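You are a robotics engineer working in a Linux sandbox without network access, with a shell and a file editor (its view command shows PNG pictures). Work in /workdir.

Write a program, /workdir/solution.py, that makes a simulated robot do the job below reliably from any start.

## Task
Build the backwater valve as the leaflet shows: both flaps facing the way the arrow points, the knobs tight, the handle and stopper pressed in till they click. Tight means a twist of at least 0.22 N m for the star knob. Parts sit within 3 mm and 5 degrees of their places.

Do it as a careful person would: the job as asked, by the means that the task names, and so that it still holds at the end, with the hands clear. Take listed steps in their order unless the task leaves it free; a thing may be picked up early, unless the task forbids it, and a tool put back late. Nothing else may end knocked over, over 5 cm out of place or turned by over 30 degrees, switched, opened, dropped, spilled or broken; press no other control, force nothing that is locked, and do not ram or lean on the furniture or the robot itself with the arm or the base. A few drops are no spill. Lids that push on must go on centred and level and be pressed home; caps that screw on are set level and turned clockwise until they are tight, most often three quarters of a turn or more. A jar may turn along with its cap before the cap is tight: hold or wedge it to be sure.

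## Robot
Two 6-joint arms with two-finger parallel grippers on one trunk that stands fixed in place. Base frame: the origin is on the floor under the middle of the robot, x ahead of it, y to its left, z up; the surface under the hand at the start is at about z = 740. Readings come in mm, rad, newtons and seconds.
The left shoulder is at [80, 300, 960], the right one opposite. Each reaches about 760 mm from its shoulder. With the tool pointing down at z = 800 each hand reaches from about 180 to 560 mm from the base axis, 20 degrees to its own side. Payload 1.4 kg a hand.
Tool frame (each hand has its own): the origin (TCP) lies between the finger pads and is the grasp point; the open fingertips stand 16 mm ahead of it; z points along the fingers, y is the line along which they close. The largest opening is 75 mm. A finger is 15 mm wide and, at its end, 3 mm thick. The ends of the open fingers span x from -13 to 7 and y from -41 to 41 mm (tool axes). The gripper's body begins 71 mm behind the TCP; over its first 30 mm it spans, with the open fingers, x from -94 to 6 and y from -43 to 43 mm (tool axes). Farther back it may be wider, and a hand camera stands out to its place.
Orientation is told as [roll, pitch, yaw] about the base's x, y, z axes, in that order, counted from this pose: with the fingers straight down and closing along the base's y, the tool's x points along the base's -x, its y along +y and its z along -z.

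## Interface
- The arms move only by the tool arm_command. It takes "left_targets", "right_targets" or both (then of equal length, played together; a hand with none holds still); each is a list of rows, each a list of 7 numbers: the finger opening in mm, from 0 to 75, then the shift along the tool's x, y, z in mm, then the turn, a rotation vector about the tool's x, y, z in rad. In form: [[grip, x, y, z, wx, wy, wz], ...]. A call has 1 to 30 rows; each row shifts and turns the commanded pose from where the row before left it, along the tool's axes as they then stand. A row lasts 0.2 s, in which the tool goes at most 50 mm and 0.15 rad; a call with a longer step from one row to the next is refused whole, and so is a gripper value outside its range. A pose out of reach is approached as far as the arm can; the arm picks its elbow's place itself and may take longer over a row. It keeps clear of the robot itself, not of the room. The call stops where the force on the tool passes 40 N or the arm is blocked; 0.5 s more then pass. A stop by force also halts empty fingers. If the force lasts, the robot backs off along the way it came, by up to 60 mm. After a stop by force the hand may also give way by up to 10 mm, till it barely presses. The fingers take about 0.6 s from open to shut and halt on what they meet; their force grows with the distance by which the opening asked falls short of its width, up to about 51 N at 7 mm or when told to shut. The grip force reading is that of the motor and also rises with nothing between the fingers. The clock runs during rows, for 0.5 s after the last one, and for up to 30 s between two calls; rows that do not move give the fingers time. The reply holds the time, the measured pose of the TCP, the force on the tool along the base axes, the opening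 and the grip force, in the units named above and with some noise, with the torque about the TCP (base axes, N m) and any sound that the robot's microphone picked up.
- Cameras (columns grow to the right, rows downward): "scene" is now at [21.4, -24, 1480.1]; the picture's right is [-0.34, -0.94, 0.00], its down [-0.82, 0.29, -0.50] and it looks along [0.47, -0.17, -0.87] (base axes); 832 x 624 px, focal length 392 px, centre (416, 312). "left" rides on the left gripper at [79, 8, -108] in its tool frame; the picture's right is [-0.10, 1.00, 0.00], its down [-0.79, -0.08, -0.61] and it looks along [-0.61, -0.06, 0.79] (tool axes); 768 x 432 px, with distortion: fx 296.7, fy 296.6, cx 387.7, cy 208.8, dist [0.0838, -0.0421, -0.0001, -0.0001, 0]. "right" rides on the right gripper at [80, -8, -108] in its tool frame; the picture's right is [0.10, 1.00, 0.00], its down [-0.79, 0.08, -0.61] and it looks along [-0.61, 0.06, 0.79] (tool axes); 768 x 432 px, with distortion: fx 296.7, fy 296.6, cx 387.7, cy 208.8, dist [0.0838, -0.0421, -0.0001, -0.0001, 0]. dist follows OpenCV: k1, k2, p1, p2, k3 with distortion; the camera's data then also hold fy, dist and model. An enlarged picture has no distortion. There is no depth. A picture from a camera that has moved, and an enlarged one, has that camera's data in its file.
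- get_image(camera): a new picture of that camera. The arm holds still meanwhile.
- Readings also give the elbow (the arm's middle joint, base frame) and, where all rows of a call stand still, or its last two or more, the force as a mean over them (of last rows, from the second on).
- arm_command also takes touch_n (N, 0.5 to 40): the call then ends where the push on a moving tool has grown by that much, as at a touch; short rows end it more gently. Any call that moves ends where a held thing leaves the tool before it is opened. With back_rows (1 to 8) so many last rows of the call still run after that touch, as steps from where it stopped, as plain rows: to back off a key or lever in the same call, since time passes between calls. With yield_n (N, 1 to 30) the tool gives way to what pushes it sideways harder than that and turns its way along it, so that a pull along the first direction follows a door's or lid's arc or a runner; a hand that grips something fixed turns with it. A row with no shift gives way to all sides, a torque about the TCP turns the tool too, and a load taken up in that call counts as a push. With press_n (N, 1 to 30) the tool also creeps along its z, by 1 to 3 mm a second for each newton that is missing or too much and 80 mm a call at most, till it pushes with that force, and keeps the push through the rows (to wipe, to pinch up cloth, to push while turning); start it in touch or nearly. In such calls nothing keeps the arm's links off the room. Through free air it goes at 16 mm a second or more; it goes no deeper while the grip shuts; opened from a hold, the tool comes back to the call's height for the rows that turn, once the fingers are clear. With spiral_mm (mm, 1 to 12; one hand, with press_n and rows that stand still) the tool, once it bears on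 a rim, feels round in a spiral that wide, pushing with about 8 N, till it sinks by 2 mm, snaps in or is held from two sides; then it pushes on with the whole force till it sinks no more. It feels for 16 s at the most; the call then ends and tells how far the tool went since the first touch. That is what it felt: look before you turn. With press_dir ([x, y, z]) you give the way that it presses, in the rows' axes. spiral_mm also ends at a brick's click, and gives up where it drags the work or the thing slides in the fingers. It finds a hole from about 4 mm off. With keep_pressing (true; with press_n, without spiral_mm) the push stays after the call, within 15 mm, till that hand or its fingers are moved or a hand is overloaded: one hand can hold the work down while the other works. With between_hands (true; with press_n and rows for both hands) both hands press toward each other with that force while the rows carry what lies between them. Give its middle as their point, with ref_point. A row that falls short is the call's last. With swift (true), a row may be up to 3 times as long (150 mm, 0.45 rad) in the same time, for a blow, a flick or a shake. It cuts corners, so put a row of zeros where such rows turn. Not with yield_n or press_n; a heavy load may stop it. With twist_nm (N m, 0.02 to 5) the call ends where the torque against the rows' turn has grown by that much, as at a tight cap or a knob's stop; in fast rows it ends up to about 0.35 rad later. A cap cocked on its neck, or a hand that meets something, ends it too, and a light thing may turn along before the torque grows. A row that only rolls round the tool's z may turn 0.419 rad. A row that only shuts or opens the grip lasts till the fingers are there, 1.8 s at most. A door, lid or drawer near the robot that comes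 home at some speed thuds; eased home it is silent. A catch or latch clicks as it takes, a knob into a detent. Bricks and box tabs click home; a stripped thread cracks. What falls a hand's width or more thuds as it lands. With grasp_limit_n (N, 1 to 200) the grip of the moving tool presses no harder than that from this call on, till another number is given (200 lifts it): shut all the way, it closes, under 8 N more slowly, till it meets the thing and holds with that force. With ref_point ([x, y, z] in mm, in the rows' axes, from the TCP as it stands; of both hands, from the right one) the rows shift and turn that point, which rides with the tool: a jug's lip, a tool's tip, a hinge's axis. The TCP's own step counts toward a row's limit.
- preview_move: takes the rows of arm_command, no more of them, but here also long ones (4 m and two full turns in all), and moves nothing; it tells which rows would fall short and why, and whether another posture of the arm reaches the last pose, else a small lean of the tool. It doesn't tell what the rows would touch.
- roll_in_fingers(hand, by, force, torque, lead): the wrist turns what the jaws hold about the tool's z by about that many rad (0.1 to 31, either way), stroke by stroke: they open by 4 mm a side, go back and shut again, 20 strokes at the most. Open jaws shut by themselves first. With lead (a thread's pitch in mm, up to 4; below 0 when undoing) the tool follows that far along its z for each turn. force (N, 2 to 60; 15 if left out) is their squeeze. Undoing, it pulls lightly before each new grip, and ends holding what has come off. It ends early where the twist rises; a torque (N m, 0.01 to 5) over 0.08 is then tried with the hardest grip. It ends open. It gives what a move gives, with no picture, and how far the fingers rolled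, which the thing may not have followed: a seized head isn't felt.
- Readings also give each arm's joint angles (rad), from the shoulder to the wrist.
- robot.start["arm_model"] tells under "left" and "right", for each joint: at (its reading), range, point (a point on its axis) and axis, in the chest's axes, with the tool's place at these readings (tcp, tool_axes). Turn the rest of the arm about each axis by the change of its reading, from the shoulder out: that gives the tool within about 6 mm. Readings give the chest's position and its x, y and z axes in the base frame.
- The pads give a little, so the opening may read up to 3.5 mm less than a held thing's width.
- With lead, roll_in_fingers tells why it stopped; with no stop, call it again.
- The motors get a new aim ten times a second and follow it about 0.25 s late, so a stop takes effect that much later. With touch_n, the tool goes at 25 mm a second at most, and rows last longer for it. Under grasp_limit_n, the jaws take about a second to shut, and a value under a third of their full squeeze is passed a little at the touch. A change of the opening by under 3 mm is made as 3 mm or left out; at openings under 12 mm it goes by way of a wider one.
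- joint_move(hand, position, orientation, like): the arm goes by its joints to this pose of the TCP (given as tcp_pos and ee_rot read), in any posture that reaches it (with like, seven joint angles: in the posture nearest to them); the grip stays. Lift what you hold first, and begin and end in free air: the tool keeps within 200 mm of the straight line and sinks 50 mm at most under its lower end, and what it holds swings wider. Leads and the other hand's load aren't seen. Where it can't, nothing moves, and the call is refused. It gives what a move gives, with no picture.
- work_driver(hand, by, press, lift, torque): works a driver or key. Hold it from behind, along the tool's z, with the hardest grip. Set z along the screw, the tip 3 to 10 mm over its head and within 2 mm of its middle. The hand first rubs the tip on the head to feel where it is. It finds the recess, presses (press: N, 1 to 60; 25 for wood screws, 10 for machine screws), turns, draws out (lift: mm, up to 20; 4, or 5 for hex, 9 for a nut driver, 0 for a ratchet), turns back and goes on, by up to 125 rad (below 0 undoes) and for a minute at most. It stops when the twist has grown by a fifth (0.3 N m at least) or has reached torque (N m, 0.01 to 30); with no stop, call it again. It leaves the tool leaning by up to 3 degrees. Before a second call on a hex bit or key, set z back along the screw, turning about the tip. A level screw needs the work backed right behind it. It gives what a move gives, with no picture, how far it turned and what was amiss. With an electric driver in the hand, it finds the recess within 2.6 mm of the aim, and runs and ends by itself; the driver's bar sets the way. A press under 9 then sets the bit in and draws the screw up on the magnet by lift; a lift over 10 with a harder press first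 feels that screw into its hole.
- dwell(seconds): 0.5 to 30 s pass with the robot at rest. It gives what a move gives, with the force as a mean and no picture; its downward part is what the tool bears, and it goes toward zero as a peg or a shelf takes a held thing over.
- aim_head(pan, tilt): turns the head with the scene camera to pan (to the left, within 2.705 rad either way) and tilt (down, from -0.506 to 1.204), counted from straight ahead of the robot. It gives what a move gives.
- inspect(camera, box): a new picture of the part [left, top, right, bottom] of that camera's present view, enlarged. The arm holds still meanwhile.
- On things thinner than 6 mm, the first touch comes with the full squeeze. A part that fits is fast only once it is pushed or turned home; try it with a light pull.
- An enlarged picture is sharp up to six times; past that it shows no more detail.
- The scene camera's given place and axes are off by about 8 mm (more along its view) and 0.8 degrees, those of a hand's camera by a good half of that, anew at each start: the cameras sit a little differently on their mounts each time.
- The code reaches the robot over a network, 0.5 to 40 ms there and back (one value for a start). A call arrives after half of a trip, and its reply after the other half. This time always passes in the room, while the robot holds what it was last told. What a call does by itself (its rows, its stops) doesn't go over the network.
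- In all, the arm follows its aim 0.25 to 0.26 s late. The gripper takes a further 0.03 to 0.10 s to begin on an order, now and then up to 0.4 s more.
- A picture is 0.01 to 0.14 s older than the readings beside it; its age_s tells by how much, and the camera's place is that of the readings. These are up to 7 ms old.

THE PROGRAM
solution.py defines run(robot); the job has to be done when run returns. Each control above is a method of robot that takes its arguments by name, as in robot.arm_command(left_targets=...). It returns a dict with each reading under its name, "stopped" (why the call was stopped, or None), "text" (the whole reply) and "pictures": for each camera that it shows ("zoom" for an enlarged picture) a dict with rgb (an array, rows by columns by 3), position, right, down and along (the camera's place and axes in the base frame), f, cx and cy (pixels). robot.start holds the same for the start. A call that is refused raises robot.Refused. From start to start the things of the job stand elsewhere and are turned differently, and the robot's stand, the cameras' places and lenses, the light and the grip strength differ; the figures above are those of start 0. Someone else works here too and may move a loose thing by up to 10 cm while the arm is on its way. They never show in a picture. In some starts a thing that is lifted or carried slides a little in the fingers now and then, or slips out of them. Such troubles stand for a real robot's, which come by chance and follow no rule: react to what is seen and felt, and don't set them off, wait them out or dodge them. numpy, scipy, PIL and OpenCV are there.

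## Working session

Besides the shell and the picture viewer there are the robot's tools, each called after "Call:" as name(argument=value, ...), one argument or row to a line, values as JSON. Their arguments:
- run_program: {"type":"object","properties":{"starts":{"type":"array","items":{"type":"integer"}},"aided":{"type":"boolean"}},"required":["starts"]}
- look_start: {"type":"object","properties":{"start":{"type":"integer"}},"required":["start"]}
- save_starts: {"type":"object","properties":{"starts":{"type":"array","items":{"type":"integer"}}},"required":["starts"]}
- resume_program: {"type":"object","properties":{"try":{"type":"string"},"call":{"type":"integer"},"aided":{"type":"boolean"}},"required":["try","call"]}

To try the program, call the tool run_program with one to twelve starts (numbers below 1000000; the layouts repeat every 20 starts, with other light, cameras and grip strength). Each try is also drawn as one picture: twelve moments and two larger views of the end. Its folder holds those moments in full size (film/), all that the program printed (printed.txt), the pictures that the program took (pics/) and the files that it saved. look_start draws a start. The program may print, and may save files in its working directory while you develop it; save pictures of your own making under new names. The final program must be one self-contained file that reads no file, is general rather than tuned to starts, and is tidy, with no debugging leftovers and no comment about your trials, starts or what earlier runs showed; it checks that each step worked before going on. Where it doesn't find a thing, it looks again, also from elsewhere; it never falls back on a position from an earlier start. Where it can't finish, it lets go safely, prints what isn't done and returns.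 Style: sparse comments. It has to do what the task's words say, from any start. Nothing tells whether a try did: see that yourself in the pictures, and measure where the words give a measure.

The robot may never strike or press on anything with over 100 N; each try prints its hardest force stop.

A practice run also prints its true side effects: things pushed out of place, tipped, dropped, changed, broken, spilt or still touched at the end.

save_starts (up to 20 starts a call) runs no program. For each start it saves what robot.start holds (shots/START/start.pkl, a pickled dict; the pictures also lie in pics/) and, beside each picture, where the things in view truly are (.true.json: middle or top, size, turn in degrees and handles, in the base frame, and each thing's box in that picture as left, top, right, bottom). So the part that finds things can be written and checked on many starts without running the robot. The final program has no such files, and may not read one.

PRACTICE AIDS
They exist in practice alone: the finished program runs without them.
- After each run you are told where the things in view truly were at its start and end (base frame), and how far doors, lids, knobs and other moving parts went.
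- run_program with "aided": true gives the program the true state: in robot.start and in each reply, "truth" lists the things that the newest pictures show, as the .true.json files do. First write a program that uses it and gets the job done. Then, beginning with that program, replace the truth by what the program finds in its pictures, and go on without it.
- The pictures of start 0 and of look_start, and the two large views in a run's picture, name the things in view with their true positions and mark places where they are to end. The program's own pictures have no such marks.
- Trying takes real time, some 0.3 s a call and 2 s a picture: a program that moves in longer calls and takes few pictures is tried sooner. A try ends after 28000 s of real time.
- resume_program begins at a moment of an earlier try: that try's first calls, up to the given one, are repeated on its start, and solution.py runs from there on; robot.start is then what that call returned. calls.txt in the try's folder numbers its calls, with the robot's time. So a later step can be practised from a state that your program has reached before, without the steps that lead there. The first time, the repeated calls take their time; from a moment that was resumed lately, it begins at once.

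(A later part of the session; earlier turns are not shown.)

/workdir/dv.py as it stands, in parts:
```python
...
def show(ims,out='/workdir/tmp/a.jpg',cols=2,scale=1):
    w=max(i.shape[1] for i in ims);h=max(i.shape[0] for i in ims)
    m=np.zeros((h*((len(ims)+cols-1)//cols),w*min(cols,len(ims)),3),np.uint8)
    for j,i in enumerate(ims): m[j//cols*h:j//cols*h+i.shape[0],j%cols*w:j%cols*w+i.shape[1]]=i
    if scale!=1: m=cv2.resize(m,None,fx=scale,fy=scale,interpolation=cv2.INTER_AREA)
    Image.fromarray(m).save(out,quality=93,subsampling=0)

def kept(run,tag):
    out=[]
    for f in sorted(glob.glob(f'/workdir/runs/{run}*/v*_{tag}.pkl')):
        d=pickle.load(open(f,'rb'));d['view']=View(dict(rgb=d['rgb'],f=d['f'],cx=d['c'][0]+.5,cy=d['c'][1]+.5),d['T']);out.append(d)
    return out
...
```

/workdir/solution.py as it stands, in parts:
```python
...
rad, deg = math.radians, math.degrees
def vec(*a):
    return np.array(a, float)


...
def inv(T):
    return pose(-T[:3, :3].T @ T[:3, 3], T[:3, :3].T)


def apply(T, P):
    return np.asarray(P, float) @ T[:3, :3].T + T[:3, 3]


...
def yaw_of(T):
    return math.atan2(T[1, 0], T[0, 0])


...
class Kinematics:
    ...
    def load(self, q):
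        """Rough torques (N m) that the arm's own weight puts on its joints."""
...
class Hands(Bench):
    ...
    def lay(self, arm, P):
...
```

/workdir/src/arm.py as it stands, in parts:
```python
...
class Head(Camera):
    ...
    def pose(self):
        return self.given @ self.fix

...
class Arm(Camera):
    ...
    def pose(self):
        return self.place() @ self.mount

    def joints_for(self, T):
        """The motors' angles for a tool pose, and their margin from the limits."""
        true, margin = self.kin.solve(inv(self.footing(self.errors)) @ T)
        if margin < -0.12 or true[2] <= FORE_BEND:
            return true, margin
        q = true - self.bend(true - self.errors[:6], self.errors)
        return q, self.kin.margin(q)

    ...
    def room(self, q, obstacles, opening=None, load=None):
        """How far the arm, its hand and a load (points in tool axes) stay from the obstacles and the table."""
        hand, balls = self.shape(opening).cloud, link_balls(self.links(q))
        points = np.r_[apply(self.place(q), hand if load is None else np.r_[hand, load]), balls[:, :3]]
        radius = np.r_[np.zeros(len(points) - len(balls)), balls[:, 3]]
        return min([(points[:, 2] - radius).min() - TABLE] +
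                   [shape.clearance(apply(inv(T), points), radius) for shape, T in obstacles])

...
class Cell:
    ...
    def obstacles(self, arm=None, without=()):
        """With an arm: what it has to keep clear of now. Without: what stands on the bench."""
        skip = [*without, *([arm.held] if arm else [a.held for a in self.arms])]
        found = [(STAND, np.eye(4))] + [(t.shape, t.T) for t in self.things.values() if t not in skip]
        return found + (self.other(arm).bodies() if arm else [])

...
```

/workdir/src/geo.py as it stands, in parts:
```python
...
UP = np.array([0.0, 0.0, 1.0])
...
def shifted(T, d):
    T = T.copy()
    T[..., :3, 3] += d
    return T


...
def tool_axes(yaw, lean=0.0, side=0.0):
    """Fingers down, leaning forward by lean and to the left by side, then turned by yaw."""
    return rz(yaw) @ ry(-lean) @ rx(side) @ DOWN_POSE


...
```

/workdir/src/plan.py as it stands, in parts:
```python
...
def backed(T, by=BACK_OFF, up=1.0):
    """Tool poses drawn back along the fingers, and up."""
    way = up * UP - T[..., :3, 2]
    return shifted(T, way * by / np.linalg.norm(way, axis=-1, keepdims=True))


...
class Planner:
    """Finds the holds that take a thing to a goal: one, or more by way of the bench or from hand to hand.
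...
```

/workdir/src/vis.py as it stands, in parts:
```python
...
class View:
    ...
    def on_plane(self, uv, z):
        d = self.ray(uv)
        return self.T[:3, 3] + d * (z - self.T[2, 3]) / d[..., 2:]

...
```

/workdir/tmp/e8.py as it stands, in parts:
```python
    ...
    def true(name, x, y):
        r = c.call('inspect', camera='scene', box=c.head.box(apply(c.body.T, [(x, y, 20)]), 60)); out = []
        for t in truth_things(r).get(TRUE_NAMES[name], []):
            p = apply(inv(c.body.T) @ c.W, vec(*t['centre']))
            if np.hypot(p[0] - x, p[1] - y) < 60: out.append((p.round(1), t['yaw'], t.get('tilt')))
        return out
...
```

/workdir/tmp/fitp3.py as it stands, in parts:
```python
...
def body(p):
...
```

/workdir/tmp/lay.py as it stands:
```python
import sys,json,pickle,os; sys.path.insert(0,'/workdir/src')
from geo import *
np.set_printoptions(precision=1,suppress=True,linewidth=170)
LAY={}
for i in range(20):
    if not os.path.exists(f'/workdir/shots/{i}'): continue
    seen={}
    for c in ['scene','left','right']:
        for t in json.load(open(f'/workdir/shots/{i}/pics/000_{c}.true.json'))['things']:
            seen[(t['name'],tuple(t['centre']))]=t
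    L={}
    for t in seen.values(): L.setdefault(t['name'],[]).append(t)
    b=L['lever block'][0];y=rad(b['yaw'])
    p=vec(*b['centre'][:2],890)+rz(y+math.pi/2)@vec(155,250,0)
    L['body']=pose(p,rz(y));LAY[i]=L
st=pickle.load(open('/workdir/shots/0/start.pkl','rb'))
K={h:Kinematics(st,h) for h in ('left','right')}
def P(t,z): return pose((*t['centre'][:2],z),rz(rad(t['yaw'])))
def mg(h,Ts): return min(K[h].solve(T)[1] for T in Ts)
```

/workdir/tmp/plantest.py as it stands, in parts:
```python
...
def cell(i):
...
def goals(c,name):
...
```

View /workdir/start0/pics/000_scene.png

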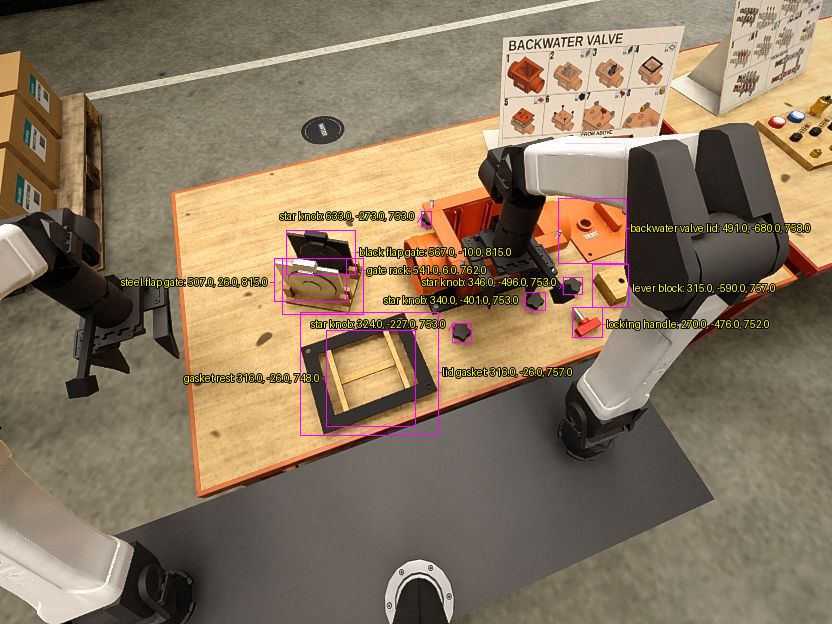

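```bash
cd /workdir && cat > tmp/t.py <<'E'
exec(open('/workdir/tmp/lay.py').read())
for i,L in LAY.items():
    B=L['body'];st=pickle.load(open(f'/workdir/shots/{i}/start.pkl','rb'))
    f=lambda t:'(%d,%d)'%tuple(apply(inv(B),vec(*t['centre']))[:2])
    print(i,'body',B[:2,3].round().astype(int),'yaw %.0f'%deg(yaw_of(B)),'head',np.round(st['head pan, tilt'],2).tolist(),'L',np.round(st['left_tcp_pos']).astype(int),'R',np.round(st['right_tcp_pos']).astype(int))
    print('    ',' '.join(n.split()[-1][:5]+' '+''.join(f(t) for t in ts) for n,ts in L.items() if n!='body' and 'gate' not in n.split()[-1] and 'rest' not in n))
E
python3 tmp/t.py; cat runs/006_start0/solution.py | tail -30
```

```text
0 body [ 470 -340] yaw -90 head [-0.34, 1.05] L [399 300 884] R [ 309 -301  884]
     gaske (-314,-154) lid (339,20) knob (-113,-146)(155,-124)(-67,163)(60,-130) handl (135,-200) block (249,-155) rack (-346,71)
1 body [570 -90] yaw -90 head [-0.22, 0.93] L [399 300 885] R [ 291 -571  886]
     gaske (-298,-78) lid (385,18) knob (-24,-191)(51,-225)(335,-160)(99,-130) handl (189,-120) stopp (468,-164) block (249,-155) rack (-266,150)
2 body [570 -40] yaw -90 head [-0.03, 0.97] L [399 300 885] R [ 399 -300  884]
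     gaske (-269,-166) lid (375,30) knob (-105,-220)(-9,-213)(137,-172)(-88,-154) handl (181,-89) stopp (34,-136) block (249,-155) rack (-245,37)
3 body [570  10] yaw -90 head [-0.06, 0.91] L [400 301 885] R [ 400 -300  884]
     gaske (-348,-134) lid (311,29) knob (24,-159)(-178,-162)(129,-228)(-66,-196) handl (352,-205) stopp (380,-122) block (250,-155) rack (-290,186)
4 body [432 374] yaw -45 head [0.53, 1.13] L [486 196 886] R [ 400 -301  885]
     gaske (-261,-130) lid (338,1) knob (146,-133)(107,-231)(-71,-166) handl (265,-227) stopp (419,-152) block (249,-155) leafl (287,296)
5 body [570 -40] yaw -90 head [-0.09, 1.01] L [400 300 885] R [ 400 -300  884]
     gaske (-309,-98) lid (305,19) knob (-47,-132)(-89,-207)(26,-186)(441,-175) handl (168,-215) stopp (152,-124) block (249,-155) rack (-207,175)
6 body [ 570 -140] yaw -90 head [-0.11, 1.03] L [399 300 885] R [ 400 -301  885]
     gaske (-331,-137) lid (291,15) knob (-25,-174)(68,-151)(-106,-171)(284,-238) handl (147,-170) stopp (376,-137) block (249,-155) rack (-328,94)
8 body [570 -40] yaw -90 head [0.08, 0.84] L [400 300 885] R [ 399 -301  884]
     gaske (-274,-159) lid (328,7) knob (-225,-20)(340,-189)(-38,-191) handl (72,-211) stopp (140,-115) block (249,-155) rack (-269,113)
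9 body [570 -90] yaw -90 head [0.08, 0.91] L [399 301 885] R [ 399 -301  884]
     gaske (-370,-91) lid (326,26) knob (180,-145)(-19,-228)(100,-197)(-178,-96) handl (334,-188) stopp (6,-134) block (249,-155) rack (-299,122)
10 body [570 -40] yaw -90 head [0.05, 0.95] L [400 301 885] R [ 399 -300  884]
     gaske (-345,-129) lid (446,30) knob (-52,-248)(-58,-176)(278,-231)(383,-186) handl (160,-183) stopp (266,-19) block (249,-155) rack (-290,122)
11 body [570  10] yaw -90 head [0.11, 0.85] L [399 300 885] R [ 399 -300  884]
     gaske (-363,-121) lid (305,41) knob (-161,-173)(347,-136)(71,-130)(-71,-159) handl (101,-221) stopp (462,-128) block (250,-155) rack (-306,158)
12 body [570 -90] yaw -90 head [-0.08, 0.91] L [399 300 885] R [ 399 -301  884]
     gaske (-345,-66) lid (424,-64) knob (-130,-166)(-39,-163)(53,-186)(-103,-245) handl (126,-154) stopp (361,-209) block (249,-155) rack (-232,133) leafl (315,268)
13 body [361 445] yaw -45 head [0.8, 0.91] L [499 301 885] R [ 399 -301  884]
     gaske (-274,-149) lid (312,15) knob (78,-138)(-143,129)(188,-226) handl (491,-47) stopp (349,-189) block (249,-155) leafl (274,289)
14 body [470 260] yaw -90 head [0.36, 1.02] L [187 626 885] R [ 400 -300  884]
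     gaske (-337,-129) lid (353,14) knob (-115,-202)(100,-138)(-6,187)(176,-181) handl (401,-172) stopp (307,-240) block (249,-155) rack (-342,69) leafl (343,300)
15 body [ 374 -432] yaw -135 head [-0.88, 0.91] L [399 300 885] R [ 187 -621  886]
     gaske (-280,-94) lid (363,22) knob (-25,-143)(-18,-218)(52,-189) handl (152,120) stopp (409,-159) block (250,-155) leafl (286,295)
16 body [570  10] yaw -90 head [0.17, 0.91] L [399 299 885] R [ 399 -300  885]
     gaske (-328,-91) lid (433,4) knob (0,-214)(-6,-134)(-101,-152)(242,-231) handl (175,-152) stopp (286,-75) block (250,-155) rack (-285,142)
17 body [570 -40] yaw -90 head [-0.06, 1.0] L [399 300 886] R [ 398 -300  885]
     gaske (-330,-146) lid (285,34) knob (-152,-148)(27,-195)(169,-242)(-62,-170) handl (360,-136) stopp (448,-123) block (249,-155) rack (-254,82)
18 body [570 -90] yaw -90 head [-0.06, 1.0] L [400 300 885] R [ 399 -301  884]
     gaske (-325,-89) lid (399,-9) knob (102,-122)(215,-50)(347,-200) handl (-25,-200) stopp (420,-170) block (249,-155) rack (-310,145)
19 body [570  10] yaw -90 head [-0.09, 0.89] L [400 300 885] R [ 400 -300  884]
     gaske (-308,-101) lid (442,-74) knob (43,-157)(-40,-123)(122,-229)(-110,-170) handl (226,3) stopp (157,-138) block (250,-155) rack (-248,148)
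import pickle, os, time, traceback
np.set_printoptions(precision=2, suppress=True, linewidth=190)
SAVED = {}
def truth_things(reply):
    out = {}
    t = reply.get("truth") or []
    if isinstance(t, dict): t = t.get("things", [])
    for e in t: out.setdefault(e["name"], []).append(e)
    return out
def body_from_block(b):
    y = rad(b['yaw']); return pose(vec(*b['centre'][:2], 890) + rz(y + math.pi / 2) @ vec(155, 250, 0), rz(y))
def keep(tag, view, **kw):
    k = len(SAVED); SAVED[k] = tag
    v = copy.copy(view); v.tone = None; v.blocks = {}
    pickle.dump(dict(tag=tag, rgb=view.rgb, T=view.T, f=view.f, c=view.c, **kw), open(f"v{k:03d}_{tag}.pkl", "wb"))
def overlay(name, view, items, sp=4):
    im = view.rgb.copy()
    for k, (s, T) in enumerate(items):
        _, uv, _ = view.edges_of(s, T, sp)
        for u, v in uv: im[int(round(v)), int(round(u))] = [(0, 255, 0), (0, 255, 255), (255, 0, 255)][k % 3]
    cv2.imwrite(f"{name}.jpg", im[..., ::-1], [cv2.IMWRITE_JPEG_QUALITY, 93])
def fmt(x): return np.r_[x[:3], np.degrees(x[3:])]

def run(robot):
    c = Bench(robot)
    for a in c.arms:
        a.glide(shifted(a.place(), vec(-40, 0, 130)), 200)
    for a in c.arms:
        a.retire()
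    keep('wide', c.head.look(), q=[a.q for a in c.arms], head=c.head.angles)
```

```bash
cd /workdir && cat > tmp/t.py <<'E'
exec(open('/workdir/dv.py').read())
D=kept('006','wide');show([d['view'].rgb for d in D[:4]],cols=2)
E
python3 tmp/t.py
```

```text
(no output)
```

View /workdir/tmp/a.jpg

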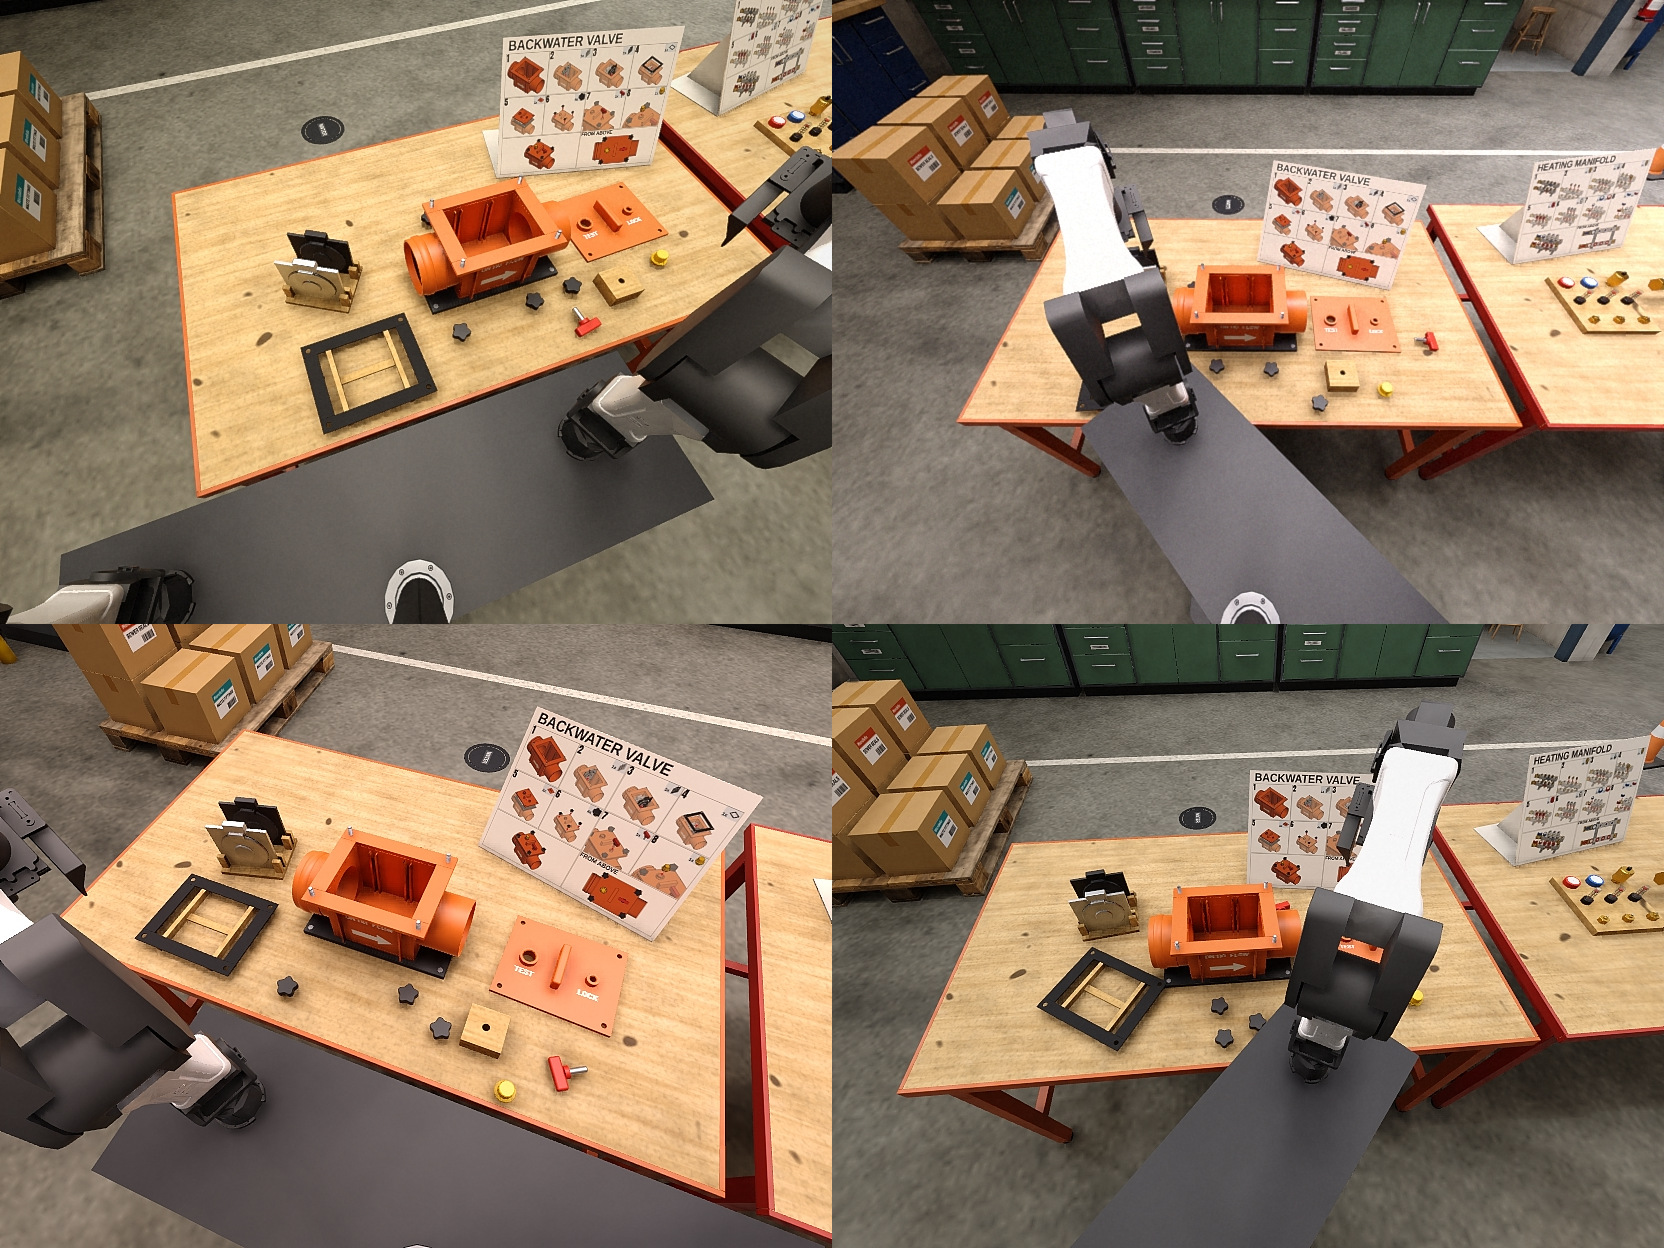

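```bash
cd /workdir && cat > tmp/t.py <<'E'
exec(open('/workdir/dv.py').read());exec(open('/workdir/tmp/lay.py').read().replace('from geo import *',''))
for i in (4,12,13,14,15):
    for n,ts in LAY[i].items():
        if 'leaf' in n: print(i,{k:v for k,v in ts[0].items() if k!='box'})
print(sorted({n for L in LAY.values() for n in L}))
print(K['right'].low,K['right'].high,K['left'].low,K['left'].high,K['right'].base)
D=kept('006','wide')
v=D[2]['view'];B=LAY[14]['body']
for uv in [(62,294),(245,108),(722,572),(722,205)]: print(uv,apply(inv(B),v.on_plane(vec(*uv),740)))
for uv in [(481,226),(657,318)]: print('leaf bottom',apply(inv(B),v.on_plane(vec(*uv),740)))
v=D[0]['view'];B=LAY[0]['body']
for uv in [(173,193),(198,496),(662,133)]: print(uv,apply(inv(B),v.on_plane(vec(*uv),740)))
for uv in [(498,177),(653,165),(483,132)]: print('leaf bottom',apply(inv(B),v.on_plane(vec(*uv),740)))
for k,i in ((1,13),(3,15)):
  v=D[k]['view'];B=LAY[i]['body']
  for uv in {13:[(128,421),(690,428),(590,220)],15:[(67,470),(706,415),(180,220)]}[i]: print(i,uv,apply(inv(B),v.on_plane(vec(*uv),740)))
show([cv2.resize(D[0]['view'].rgb[10:210,460:720],None,fx=3,fy=3,interpolation=cv2.INTER_CUBIC),cv2.resize(D[2]['view'].rgb[70:330,470:780],None,fx=2.5,fy=2.5,interpolation=cv2.INTER_CUBIC)])
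E
python3 tmp/t.py
```

```text
4 {'name': 'backwater valve leaflet', 'centre': [845.0, 381.0, 873.0], 'size': [420.0, 193.0, 265.0], 'yaw': -56.0, 'tilt': 0, 'foot_top_z': [740.0, 1005.0]}
12 {'name': 'backwater valve leaflet', 'centre': [838.0, -405.0, 873.0], 'size': [420.0, 193.0, 265.0], 'yaw': -111.0, 'tilt': 0, 'foot_top_z': [740.0, 1005.0]}
13 {'name': 'backwater valve leaflet', 'centre': [760.0, 456.0, 873.0], 'size': [420.0, 193.0, 265.0], 'yaw': -62.0, 'tilt': 0, 'foot_top_z': [740.0, 1005.0]}
14 {'name': 'backwater valve leaflet', 'centre': [770.0, -83.0, 873.0], 'size': [420.0, 193.0, 265.0], 'yaw': -108.0, 'tilt': 0, 'foot_top_z': [740.0, 1005.0]}
15 {'name': 'backwater valve leaflet', 'centre': [381.0, -843.0, 873.0], 'size': [420.0, 193.0, 265.0], 'yaw': -143.0, 'tilt': 0, 'foot_top_z': [740.0, 1005.0]}
['backwater valve leaflet', 'backwater valve lid', 'black flap gate', 'body', 'gasket rest', 'gate rack', 'lever block', 'lid gasket', 'locking handle', 'star knob', 'steel flap gate', 'test stopper']
[-2.6 -1.5  0.2 -1.5 -1.5 -2.1] [3.  2.1 3.1 1.5 1.5 2.1] [-3.  -1.5  0.2 -1.5 -1.5 -2.1] [2.6 2.1 3.1 1.5 1.5 2.1] [  60.  -300.   959.9]
(62, 294) [-632.6 -235.  -150. ]
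(245, 108) [-630.1  454.9 -150. ]
(722, 572) [ 653.3 -278.2 -150. ]
(722, 205) [ 651.1  525.5 -150. ]
leaf bottom [ 129.9  256.3 -150. ]
leaf bottom [ 529.9  142.2 -150. ]
(173, 193) [-653.8  500.8 -150. ]
(198, 496) [-647.7 -268.7 -150. ]
(662, 133) [ 710.9  274.2 -150. ]
leaf bottom [ 176.7  268.3 -150. ]
leaf bottom [ 600.8  167.4 -150. ]
leaf bottom [ 217.5  455.1 -150. ]
13 (128, 421) [-635.  -261.3 -150. ]
13 (690, 428) [ 639.9 -255.3 -150. ]
13 (590, 220) [ 647.4  504.  -150. ]
15 (67, 470) [-643.1 -256.6 -150. ]
15 (706, 415) [ 632.8 -267.9 -150. ]
15 (180, 220) [-644.5  494.  -150. ]
```

View /workdir/tmp/a.jpg

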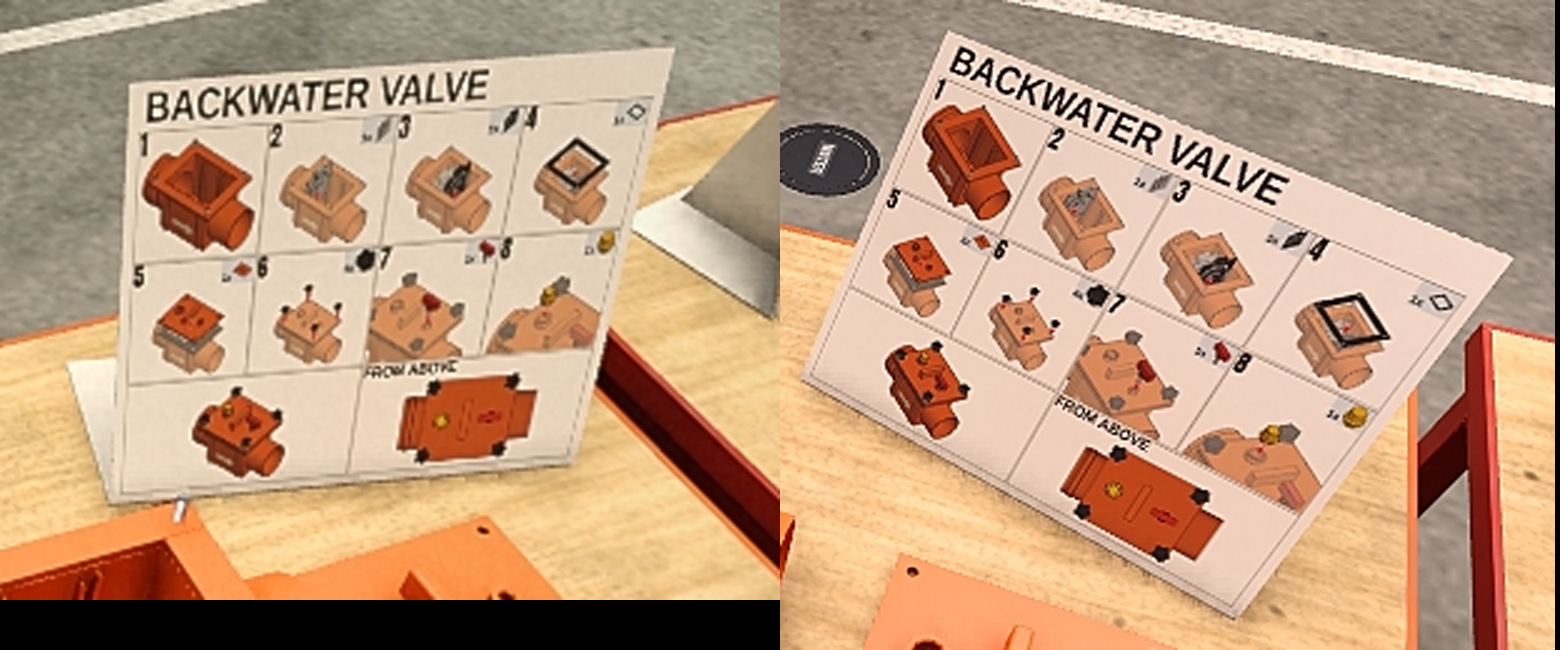

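```bash
cd /workdir && cat > tmp/t.py <<'E'
exec(open('/workdir/dv.py').read())
import matplotlib
E
python3 tmp/t.py 2>&1 | tail -1
cat > tmp/t.py <<'E'
exec(open('/workdir/dv.py').read())
S=collections.defaultdict(list);woods=[]
for f in sorted(glob.glob('/workdir/shots/*/pics/000_*.true.json')):
    p=load(f[:-10]);c=np.log(cv2.GaussianBlur(p['rgb'].astype(np.float32),(0,0),1.0)+12)
    F=np.stack([c[...,0]-c[...,1],c[...,1]-c[...,2],c.max(2)],-1)
    w=(F[...,0]>0.05)&(F[...,0]<0.36)&(F[...,1]>0.15)&(F[...,1]<0.8)&(F[...,2]>5.1)
    if w.mean()<0.02: continue
    W=np.median(F[w],0);woods.append(W)
    S['wood'].append(F[w][::200]-W)
    for t in json.load(open(f))['things']:
        if 'box' not in t: continue
        l,tp,r,b=map(int,t['box']);n=t['name']
        if r-l<10 or b-tp<10: continue
        x=F[max(tp,0):b,max(l,0):r].reshape(-1,3)-W
        if len(x)<50: continue
        if 'knob' in n or 'gasket'==n[-6:] or 'black' in n: x=x[np.argsort(x[:,2])[:len(x)//4]]
        elif 'handle' in n: x=x[np.argsort(-x[:,0])[:len(x)//5]]
        elif 'stopper' in n: x=x[np.argsort(-x[:,1])[:len(x)//3]]
        elif 'valve lid' in n: x=x[np.argsort(-x[:,0])[len(x)//10:len(x)//3]]
        elif 'leaf' in n: x=x[np.argsort(x[:,1]-x[:,2])[:len(x)//4]]
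        else: continue
        S[n+' '+f.split('_')[-1][0].replace('l','r')].append(np.percentile(x,[10,50,90],axis=0))
print('wood abs',np.min(woods,0),np.max(woods,0))
print('wood rel',np.percentile(np.concatenate(S.pop('wood')),[2,50,98],axis=0).T.ravel())
for n,v in sorted(S.items()):
    v=np.array(v);print(f'{n:28}',len(v),'a',np.percentile(v[:,1,0],[0,10,50,90,100]),'b',np.percentile(v[:,1,1],[0,10,50,90,100]),'l',np.percentile(v[:,1,2],[0,10,50,90,100]))
E
python3 tmp/t.py
```

```text
ModuleNotFoundError: No module named 'matplotlib'
wood abs [0.09 0.25 5.22] [0.26 0.4  5.58]
wood rel [-0.08  0.    0.12 -0.08  0.    0.12 -0.31 -0.    0.13]
backwater valve leaflet r    9 a [-0.11 -0.11 -0.1  -0.01  0.1 ] b [-0.27 -0.26 -0.24 -0.17 -0.03] l [-0.06 -0.03  0.01  0.1   0.11]
backwater valve leaflet s    5 a [-0.13 -0.13 -0.1  -0.09 -0.09] b [-0.28 -0.28 -0.24 -0.22 -0.21] l [-0.07 -0.05  0.01  0.05  0.09]
backwater valve lid r        28 a [0.17 0.27 0.44 0.68 0.92] b [0.01 0.05 0.24 0.55 0.63] l [-1.22 -1.1   0.06  0.19  0.21]
backwater valve lid s        19 a [0.13 0.15 0.33 0.43 0.46] b [-0.04  0.01  0.11  0.32  0.51] l [-0.27 -0.07  0.09  0.18  0.22]
black flap gate r            19 a [-0.09 -0.05  0.02  0.21  0.74] b [-0.28 -0.28 -0.2   0.25  0.42] l [-2.2  -2.13 -1.84 -0.59 -0.39]
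black flap gate s            19 a [-0.05 -0.02  0.03  0.17  0.24] b [-0.26 -0.24 -0.19 -0.13 -0.12] l [-2.12 -2.07 -1.96 -1.74 -1.61]
lid gasket r                 24 a [-0.14 -0.14 -0.08  0.06  0.09] b [-0.34 -0.33 -0.28 -0.06  0.12] l [-1.75 -1.68 -1.52 -1.23 -0.72]
lid gasket s                 19 a [-0.13 -0.12 -0.11 -0.07 -0.03] b [-0.32 -0.32 -0.3  -0.26 -0.25] l [-1.61 -1.58 -1.48 -1.31 -1.23]
locking handle r             25 a [0.03 0.08 0.95 1.21 1.31] b [-0.13 -0.1  -0.03  0.11  0.21] l [-0.97 -0.49 -0.22 -0.05  0.07]
locking handle s             18 a [0.54 0.66 0.81 1.01 1.09] b [-0.2  -0.17 -0.13 -0.06  0.12] l [-0.36 -0.23 -0.08  0.03  0.06]
star knob r                  83 a [-0.15 -0.06  0.06  0.16  0.42] b [-0.34 -0.24 -0.09  0.04  0.51] l [-2.1  -1.82 -1.51 -1.04 -0.76]
star knob s                  69 a [-0.11 -0.08 -0.03  0.04  0.17] b [-0.33 -0.27 -0.21 -0.11  0.05] l [-1.9  -1.18 -1.02 -0.81 -0.68]
test stopper r               22 a [0.04 0.07 0.16 0.21 0.3 ] b [0.08 0.21 1.38 1.59 1.68] l [-0.45 -0.38 -0.25 -0.17  0.01]
test stopper s               18 a [0.03 0.07 0.11 0.14 0.17] b [0.53 0.69 0.93 1.08 1.14] l [-0.33 -0.32 -0.21 -0.13  0.  ]
```

```bash
cd /workdir && cat > tmp/t.py <<'E'
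exec(open('/workdir/dv.py').read())
def colours(rgb):
    c=np.log(cv2.GaussianBlur(rgb.astype(np.float32),(0,0),0.8)+12)
    F=np.stack([c[...,0]-c[...,1],c[...,1]-c[...,2],c.max(2)],-1)
    w=(np.abs(F-(0.18,0.35,5.4))<(0.13,0.17,0.3)).all(2)
    a,b,l=np.moveaxis(F-(np.median(F[w],0) if w.mean()>.02 else (0.18,0.33,5.4)),2,0)
    red=(a>0.45)&(b<0.45*a-0.25)&(l>-1.0)
    return dict(wood=(abs(a)<0.12)&(abs(b)<0.15)&(l>-0.5),dark=(l<-0.6)&(a<0.25)&(b<0.12-0.1*(l+1).clip(-1,0.0)*2)&((l<-0.9)|(b<-0.05)),red=red,orange=(a>0.17)&~red&(b>-0.1)&(b<a+0.3)&((l>-0.35)|(a>0.45)),yellow=(b>0.45)&(b>2*a+0.25)&(l>-0.8),white=(b<-0.16)&(a<0)&(l>-0.3))
C=dict(wood=(90,70,40),dark=(0,0,255),red=(255,0,0),orange=(255,140,0),yellow=(255,255,0),white=(255,255,255))
ims=[]
D=kept('006','wide')
for rgb in [D[0]['view'].rgb[100:532,50:818],D[2]['view'].rgb[140:572,50:818],load('/workdir/shots/9/pics/000_right')['rgb'],load('/workdir/shots/5/pics/000_left')['rgb']]:
    im=np.zeros_like(rgb)
    for n,m in colours(rgb).items(): im[m]=C[n]
    ims+=[rgb,im]
show(ims,cols=2)
E
python3 tmp/t.py
```

```text
(no output)
```

View /workdir/tmp/a.jpg

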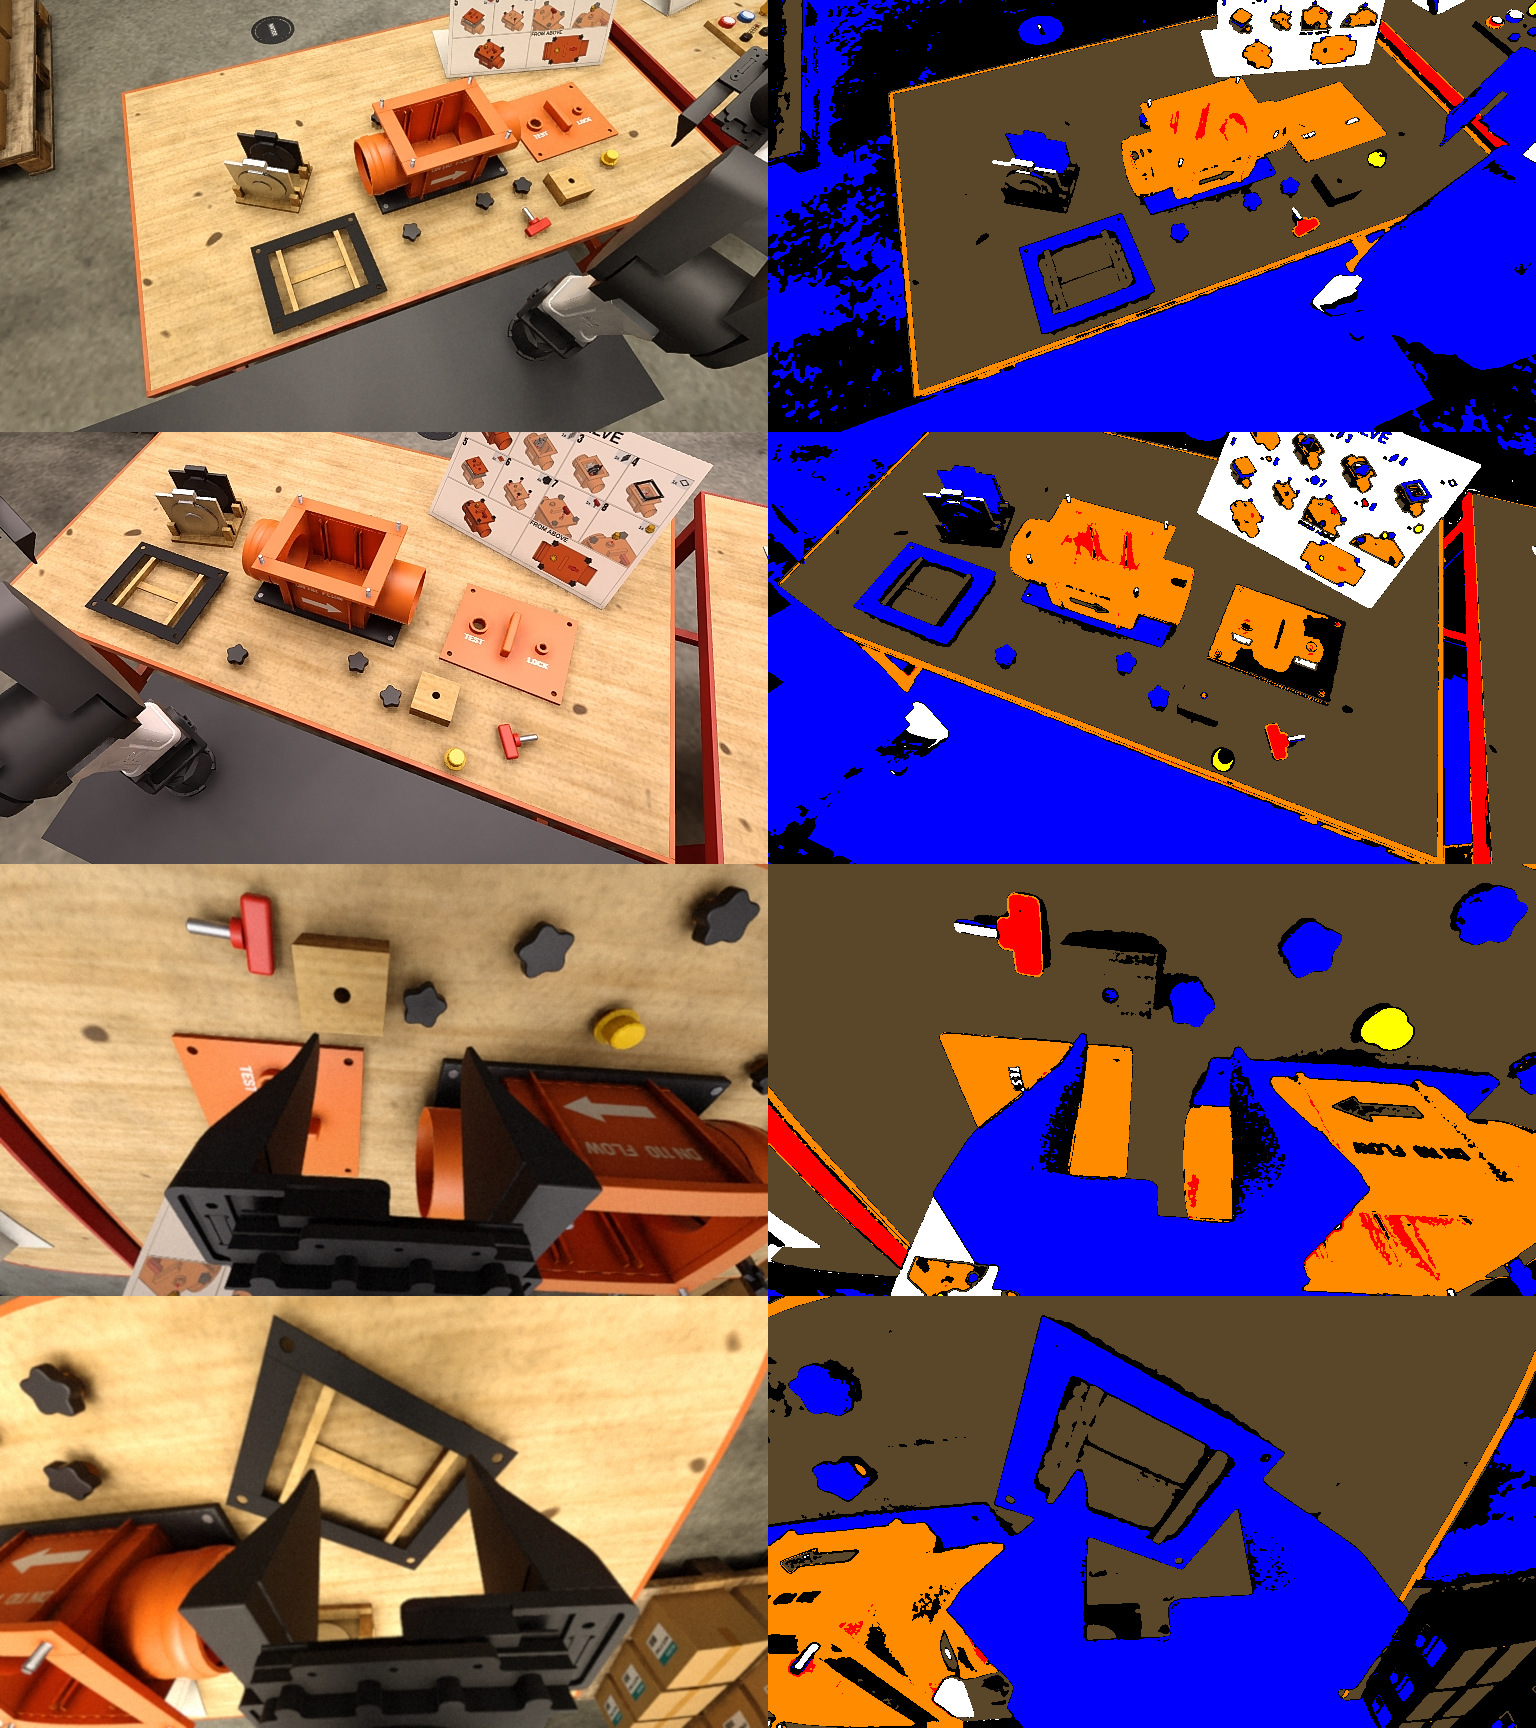

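```bash
cd /workdir && cat > tmp/t.py <<'E'
import sys;sys.argv=['x'];__name__='m'
exec(open('/workdir/tmp/plantest.py').read())
rng=np.random.default_rng(0)
for i,n,z,op in ((0,'knob 2',10,48),(14,'knob 2',10,48),(13,'knob 1',10,48)):
    c=cell(i);t=c.things[n];obs=c.obstacles(without=[t]);print(i,n,t.T[:3,3],apply(inv(c.body.T),t.T[:3,3]))
    for arm in c.arms:
        out=[]
        for k in range(6000):
            yaw,lean,side=rng.uniform(-3.14,3.14),rng.uniform(-.9,1.0),rng.uniform(-.35,.35)
            R=tool_axes(yaw,lean,side);T=pose(t.T[:3,3]+(0,0,z+3)-14*R[:,2],R);q,m=arm.joints_for(T)
            if m>0:
                r=arm.room(q,obs,op)
                if r>0: out.append((r,m,deg(yaw),deg(lean),deg(side),arm.joints_for(backed(T))[1],arm.joints_for(shifted(T,35*UP))[1],*q))
        out=np.array(out);print(arm.name,len(out))
        if len(out):
            o=out[np.argsort(-np.minimum(out[:,0]/30,out[:,1]))][:6];print(o.round(2))
c=cell(4);t=c.things['lid'];print(t.T[:3,3],deg(yaw_of(t.T)),deg(yaw_of(inv(c.body.T)@t.T)));pl=Planner(c,t,goals(c,'lid'));obs=c.obstacles(without=[t])
for arm in c.arms:
    for g in pl.grips:
        T=t.T@g.T;q,m=arm.joints_for(T)
        if m>-0.05: print(arm.name,g.width,'lean %.0f'%deg(math.acos(-T[2,2])),'m %.2f %.2f %.2f'%(m,arm.joints_for(backed(T))[1],arm.joints_for(shifted(T,45*UP))[1]),'room %.1f'%arm.room(q,obs,g.opening),q)
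E
python3 tmp/t.py
```

```text
0 knob 2 [ 633. -273.  740.] [ -67.  163. -150.]
left 0
right 104
[[  6.2   0.6 -59.2  49.2  -1.8   0.5   0.5   0.2   1.3   0.8   0.8   0.8   1.1]
 [  6.2   0.6 -60.4  52.8  -1.6   0.5   0.6   0.2   1.3   0.8   0.8   0.9   1.2]
 [  6.1   0.6 -59.6  53.4  -1.5   0.6   0.6   0.2   1.2   0.9   0.7   0.9   1.1]
 [  6.    0.5 -66.4  49.    2.5   0.5   0.5   0.2   1.3   0.8   0.8   0.8   1.2]
 [  6.6   0.2  61.5  20.6  -4.3  -0.   -0.    0.    1.4   0.4   1.1  -0.3  -1. ]
 [  4.7   0.3  61.   15.4  -8.3   0.2   0.1   0.1   1.4   0.5   1.   -0.1  -1. ]]Traceback (most recent call last):
  File "/workdir/tmp/t.py", line 5, in <module>
    c=cell(i);t=c.things[n];obs=c.obstacles(without=[t]);print(i,n,t.T[:3,3],apply(inv(c.body.T),t.T[:3,3]))
  File "<string>", line 17, in cell
  File "<string>", line 982, in __init__
  File "<string>", line 762, in __init__
  File "<string>", line 704, in __init__
AttributeError: 'numpy.ndarray' object has no attribute 'start'. Did you mean: 'sort'?
```

```bash
cd /workdir && sed -i 's/R=tool_axes(yaw,lean,side);T=pose(t.T\[:3,3\]+(0,0,z+3)-14\*R\[:,2\],R)/Q=tool_axes(yaw,lean,side);T=pose(t.T[:3,3]+(0,0,z+3)-14*Q[:,2],Q)/' tmp/t.py && python3 tmp/t.py
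```

```text
0 knob 2 [ 633. -273.  740.] [ -67.  163. -150.]
left 0
right 104
[[  6.2   0.6 -59.2  49.2  -1.8   0.5   0.5   0.2   1.3   0.8   0.8   0.8   1.1]
 [  6.2   0.6 -60.4  52.8  -1.6   0.5   0.6   0.2   1.3   0.8   0.8   0.9   1.2]
 [  6.1   0.6 -59.6  53.4  -1.5   0.6   0.6   0.2   1.2   0.9   0.7   0.9   1.1]
 [  6.    0.5 -66.4  49.    2.5   0.5   0.5   0.2   1.3   0.8   0.8   0.8   1.2]
 [  6.6   0.2  61.5  20.6  -4.3  -0.   -0.    0.    1.4   0.4   1.1  -0.3  -1. ]
 [  4.7   0.3  61.   15.4  -8.3   0.2   0.1   0.1   1.4   0.5   1.   -0.1  -1. ]]
14 knob 2 [657. 266. 740.] [  -6.  187. -150.]
left 76
[[  6.8   0.3 -62.4  44.4   0.3   0.3   0.3   0.1   1.4   0.6   0.8   0.7   1. ]
 [  6.5   0.5 -52.   40.2  -2.    0.5   0.4   0.1   1.3   0.7   0.7   0.6   0.9]
 [  6.3   0.3 -56.7  42.8  -2.3   0.4   0.3   0.1   1.4   0.6   0.8   0.7   1. ]
 [  6.    0.2 -43.1  33.8  -4.4   0.3  -0.    0.    1.4   0.4   0.9   0.5   0.7]
 [  6.2   0.2 -54.1  39.4  -3.1   0.2  -0.    0.1   1.4   0.4   0.9   0.6   0.9]
 [  5.    0.3 -64.2  28.    7.7   0.3   0.1  -0.    1.4   0.5   0.9   0.4   1. ]]
right 0
13 knob 1 [351. 638. 740.] [-143.2  129.3 -150. ]
left 655
[[ 10.7   0.6 -11.3  -0.4  -0.5   0.4   0.5   0.8   1.    1.2   0.9  -0.    1. ]
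 [ 10.4   0.6  -4.2  -0.3  -1.2   0.3   0.5   0.8   1.    1.2   1.    0.    0.9]
 [ 10.2   0.6 -26.2  -7.2   0.3   0.4   0.5   0.7   1.    1.3   0.9  -0.1   1.2]
 [ 10.2   0.3  54.8  -4.9  -0.1   0.1   0.2   0.9   1.2   0.8   1.2   0.   -0.1]
 [ 10.1   0.4  12.6  -5.    0.9   0.2   0.3   0.8   1.1   1.    1.1  -0.1   0.6]
 [  9.8   0.4  23.6  -2.2  -2.1   0.2   0.3   0.8   1.1   1.    1.1   0.    0.4]]
right 0
[672. 136. 740.] 129.0 174.0
left 14 lean 52 m 0.10 0.29 -0.02 room 12.0 [-0.4  1.5  0.3  0.8 -0.8 -0.9]
left 36 lean 45 m -0.02 0.56 -0.04 room 10.5 [-0.3  1.6  0.2  0.6  0.   0. ]
left 36 lean 45 m -0.05 0.50 -0.07 room 2.6 [-0.4  1.6  0.2  0.6 -0.2 -0.2]
```

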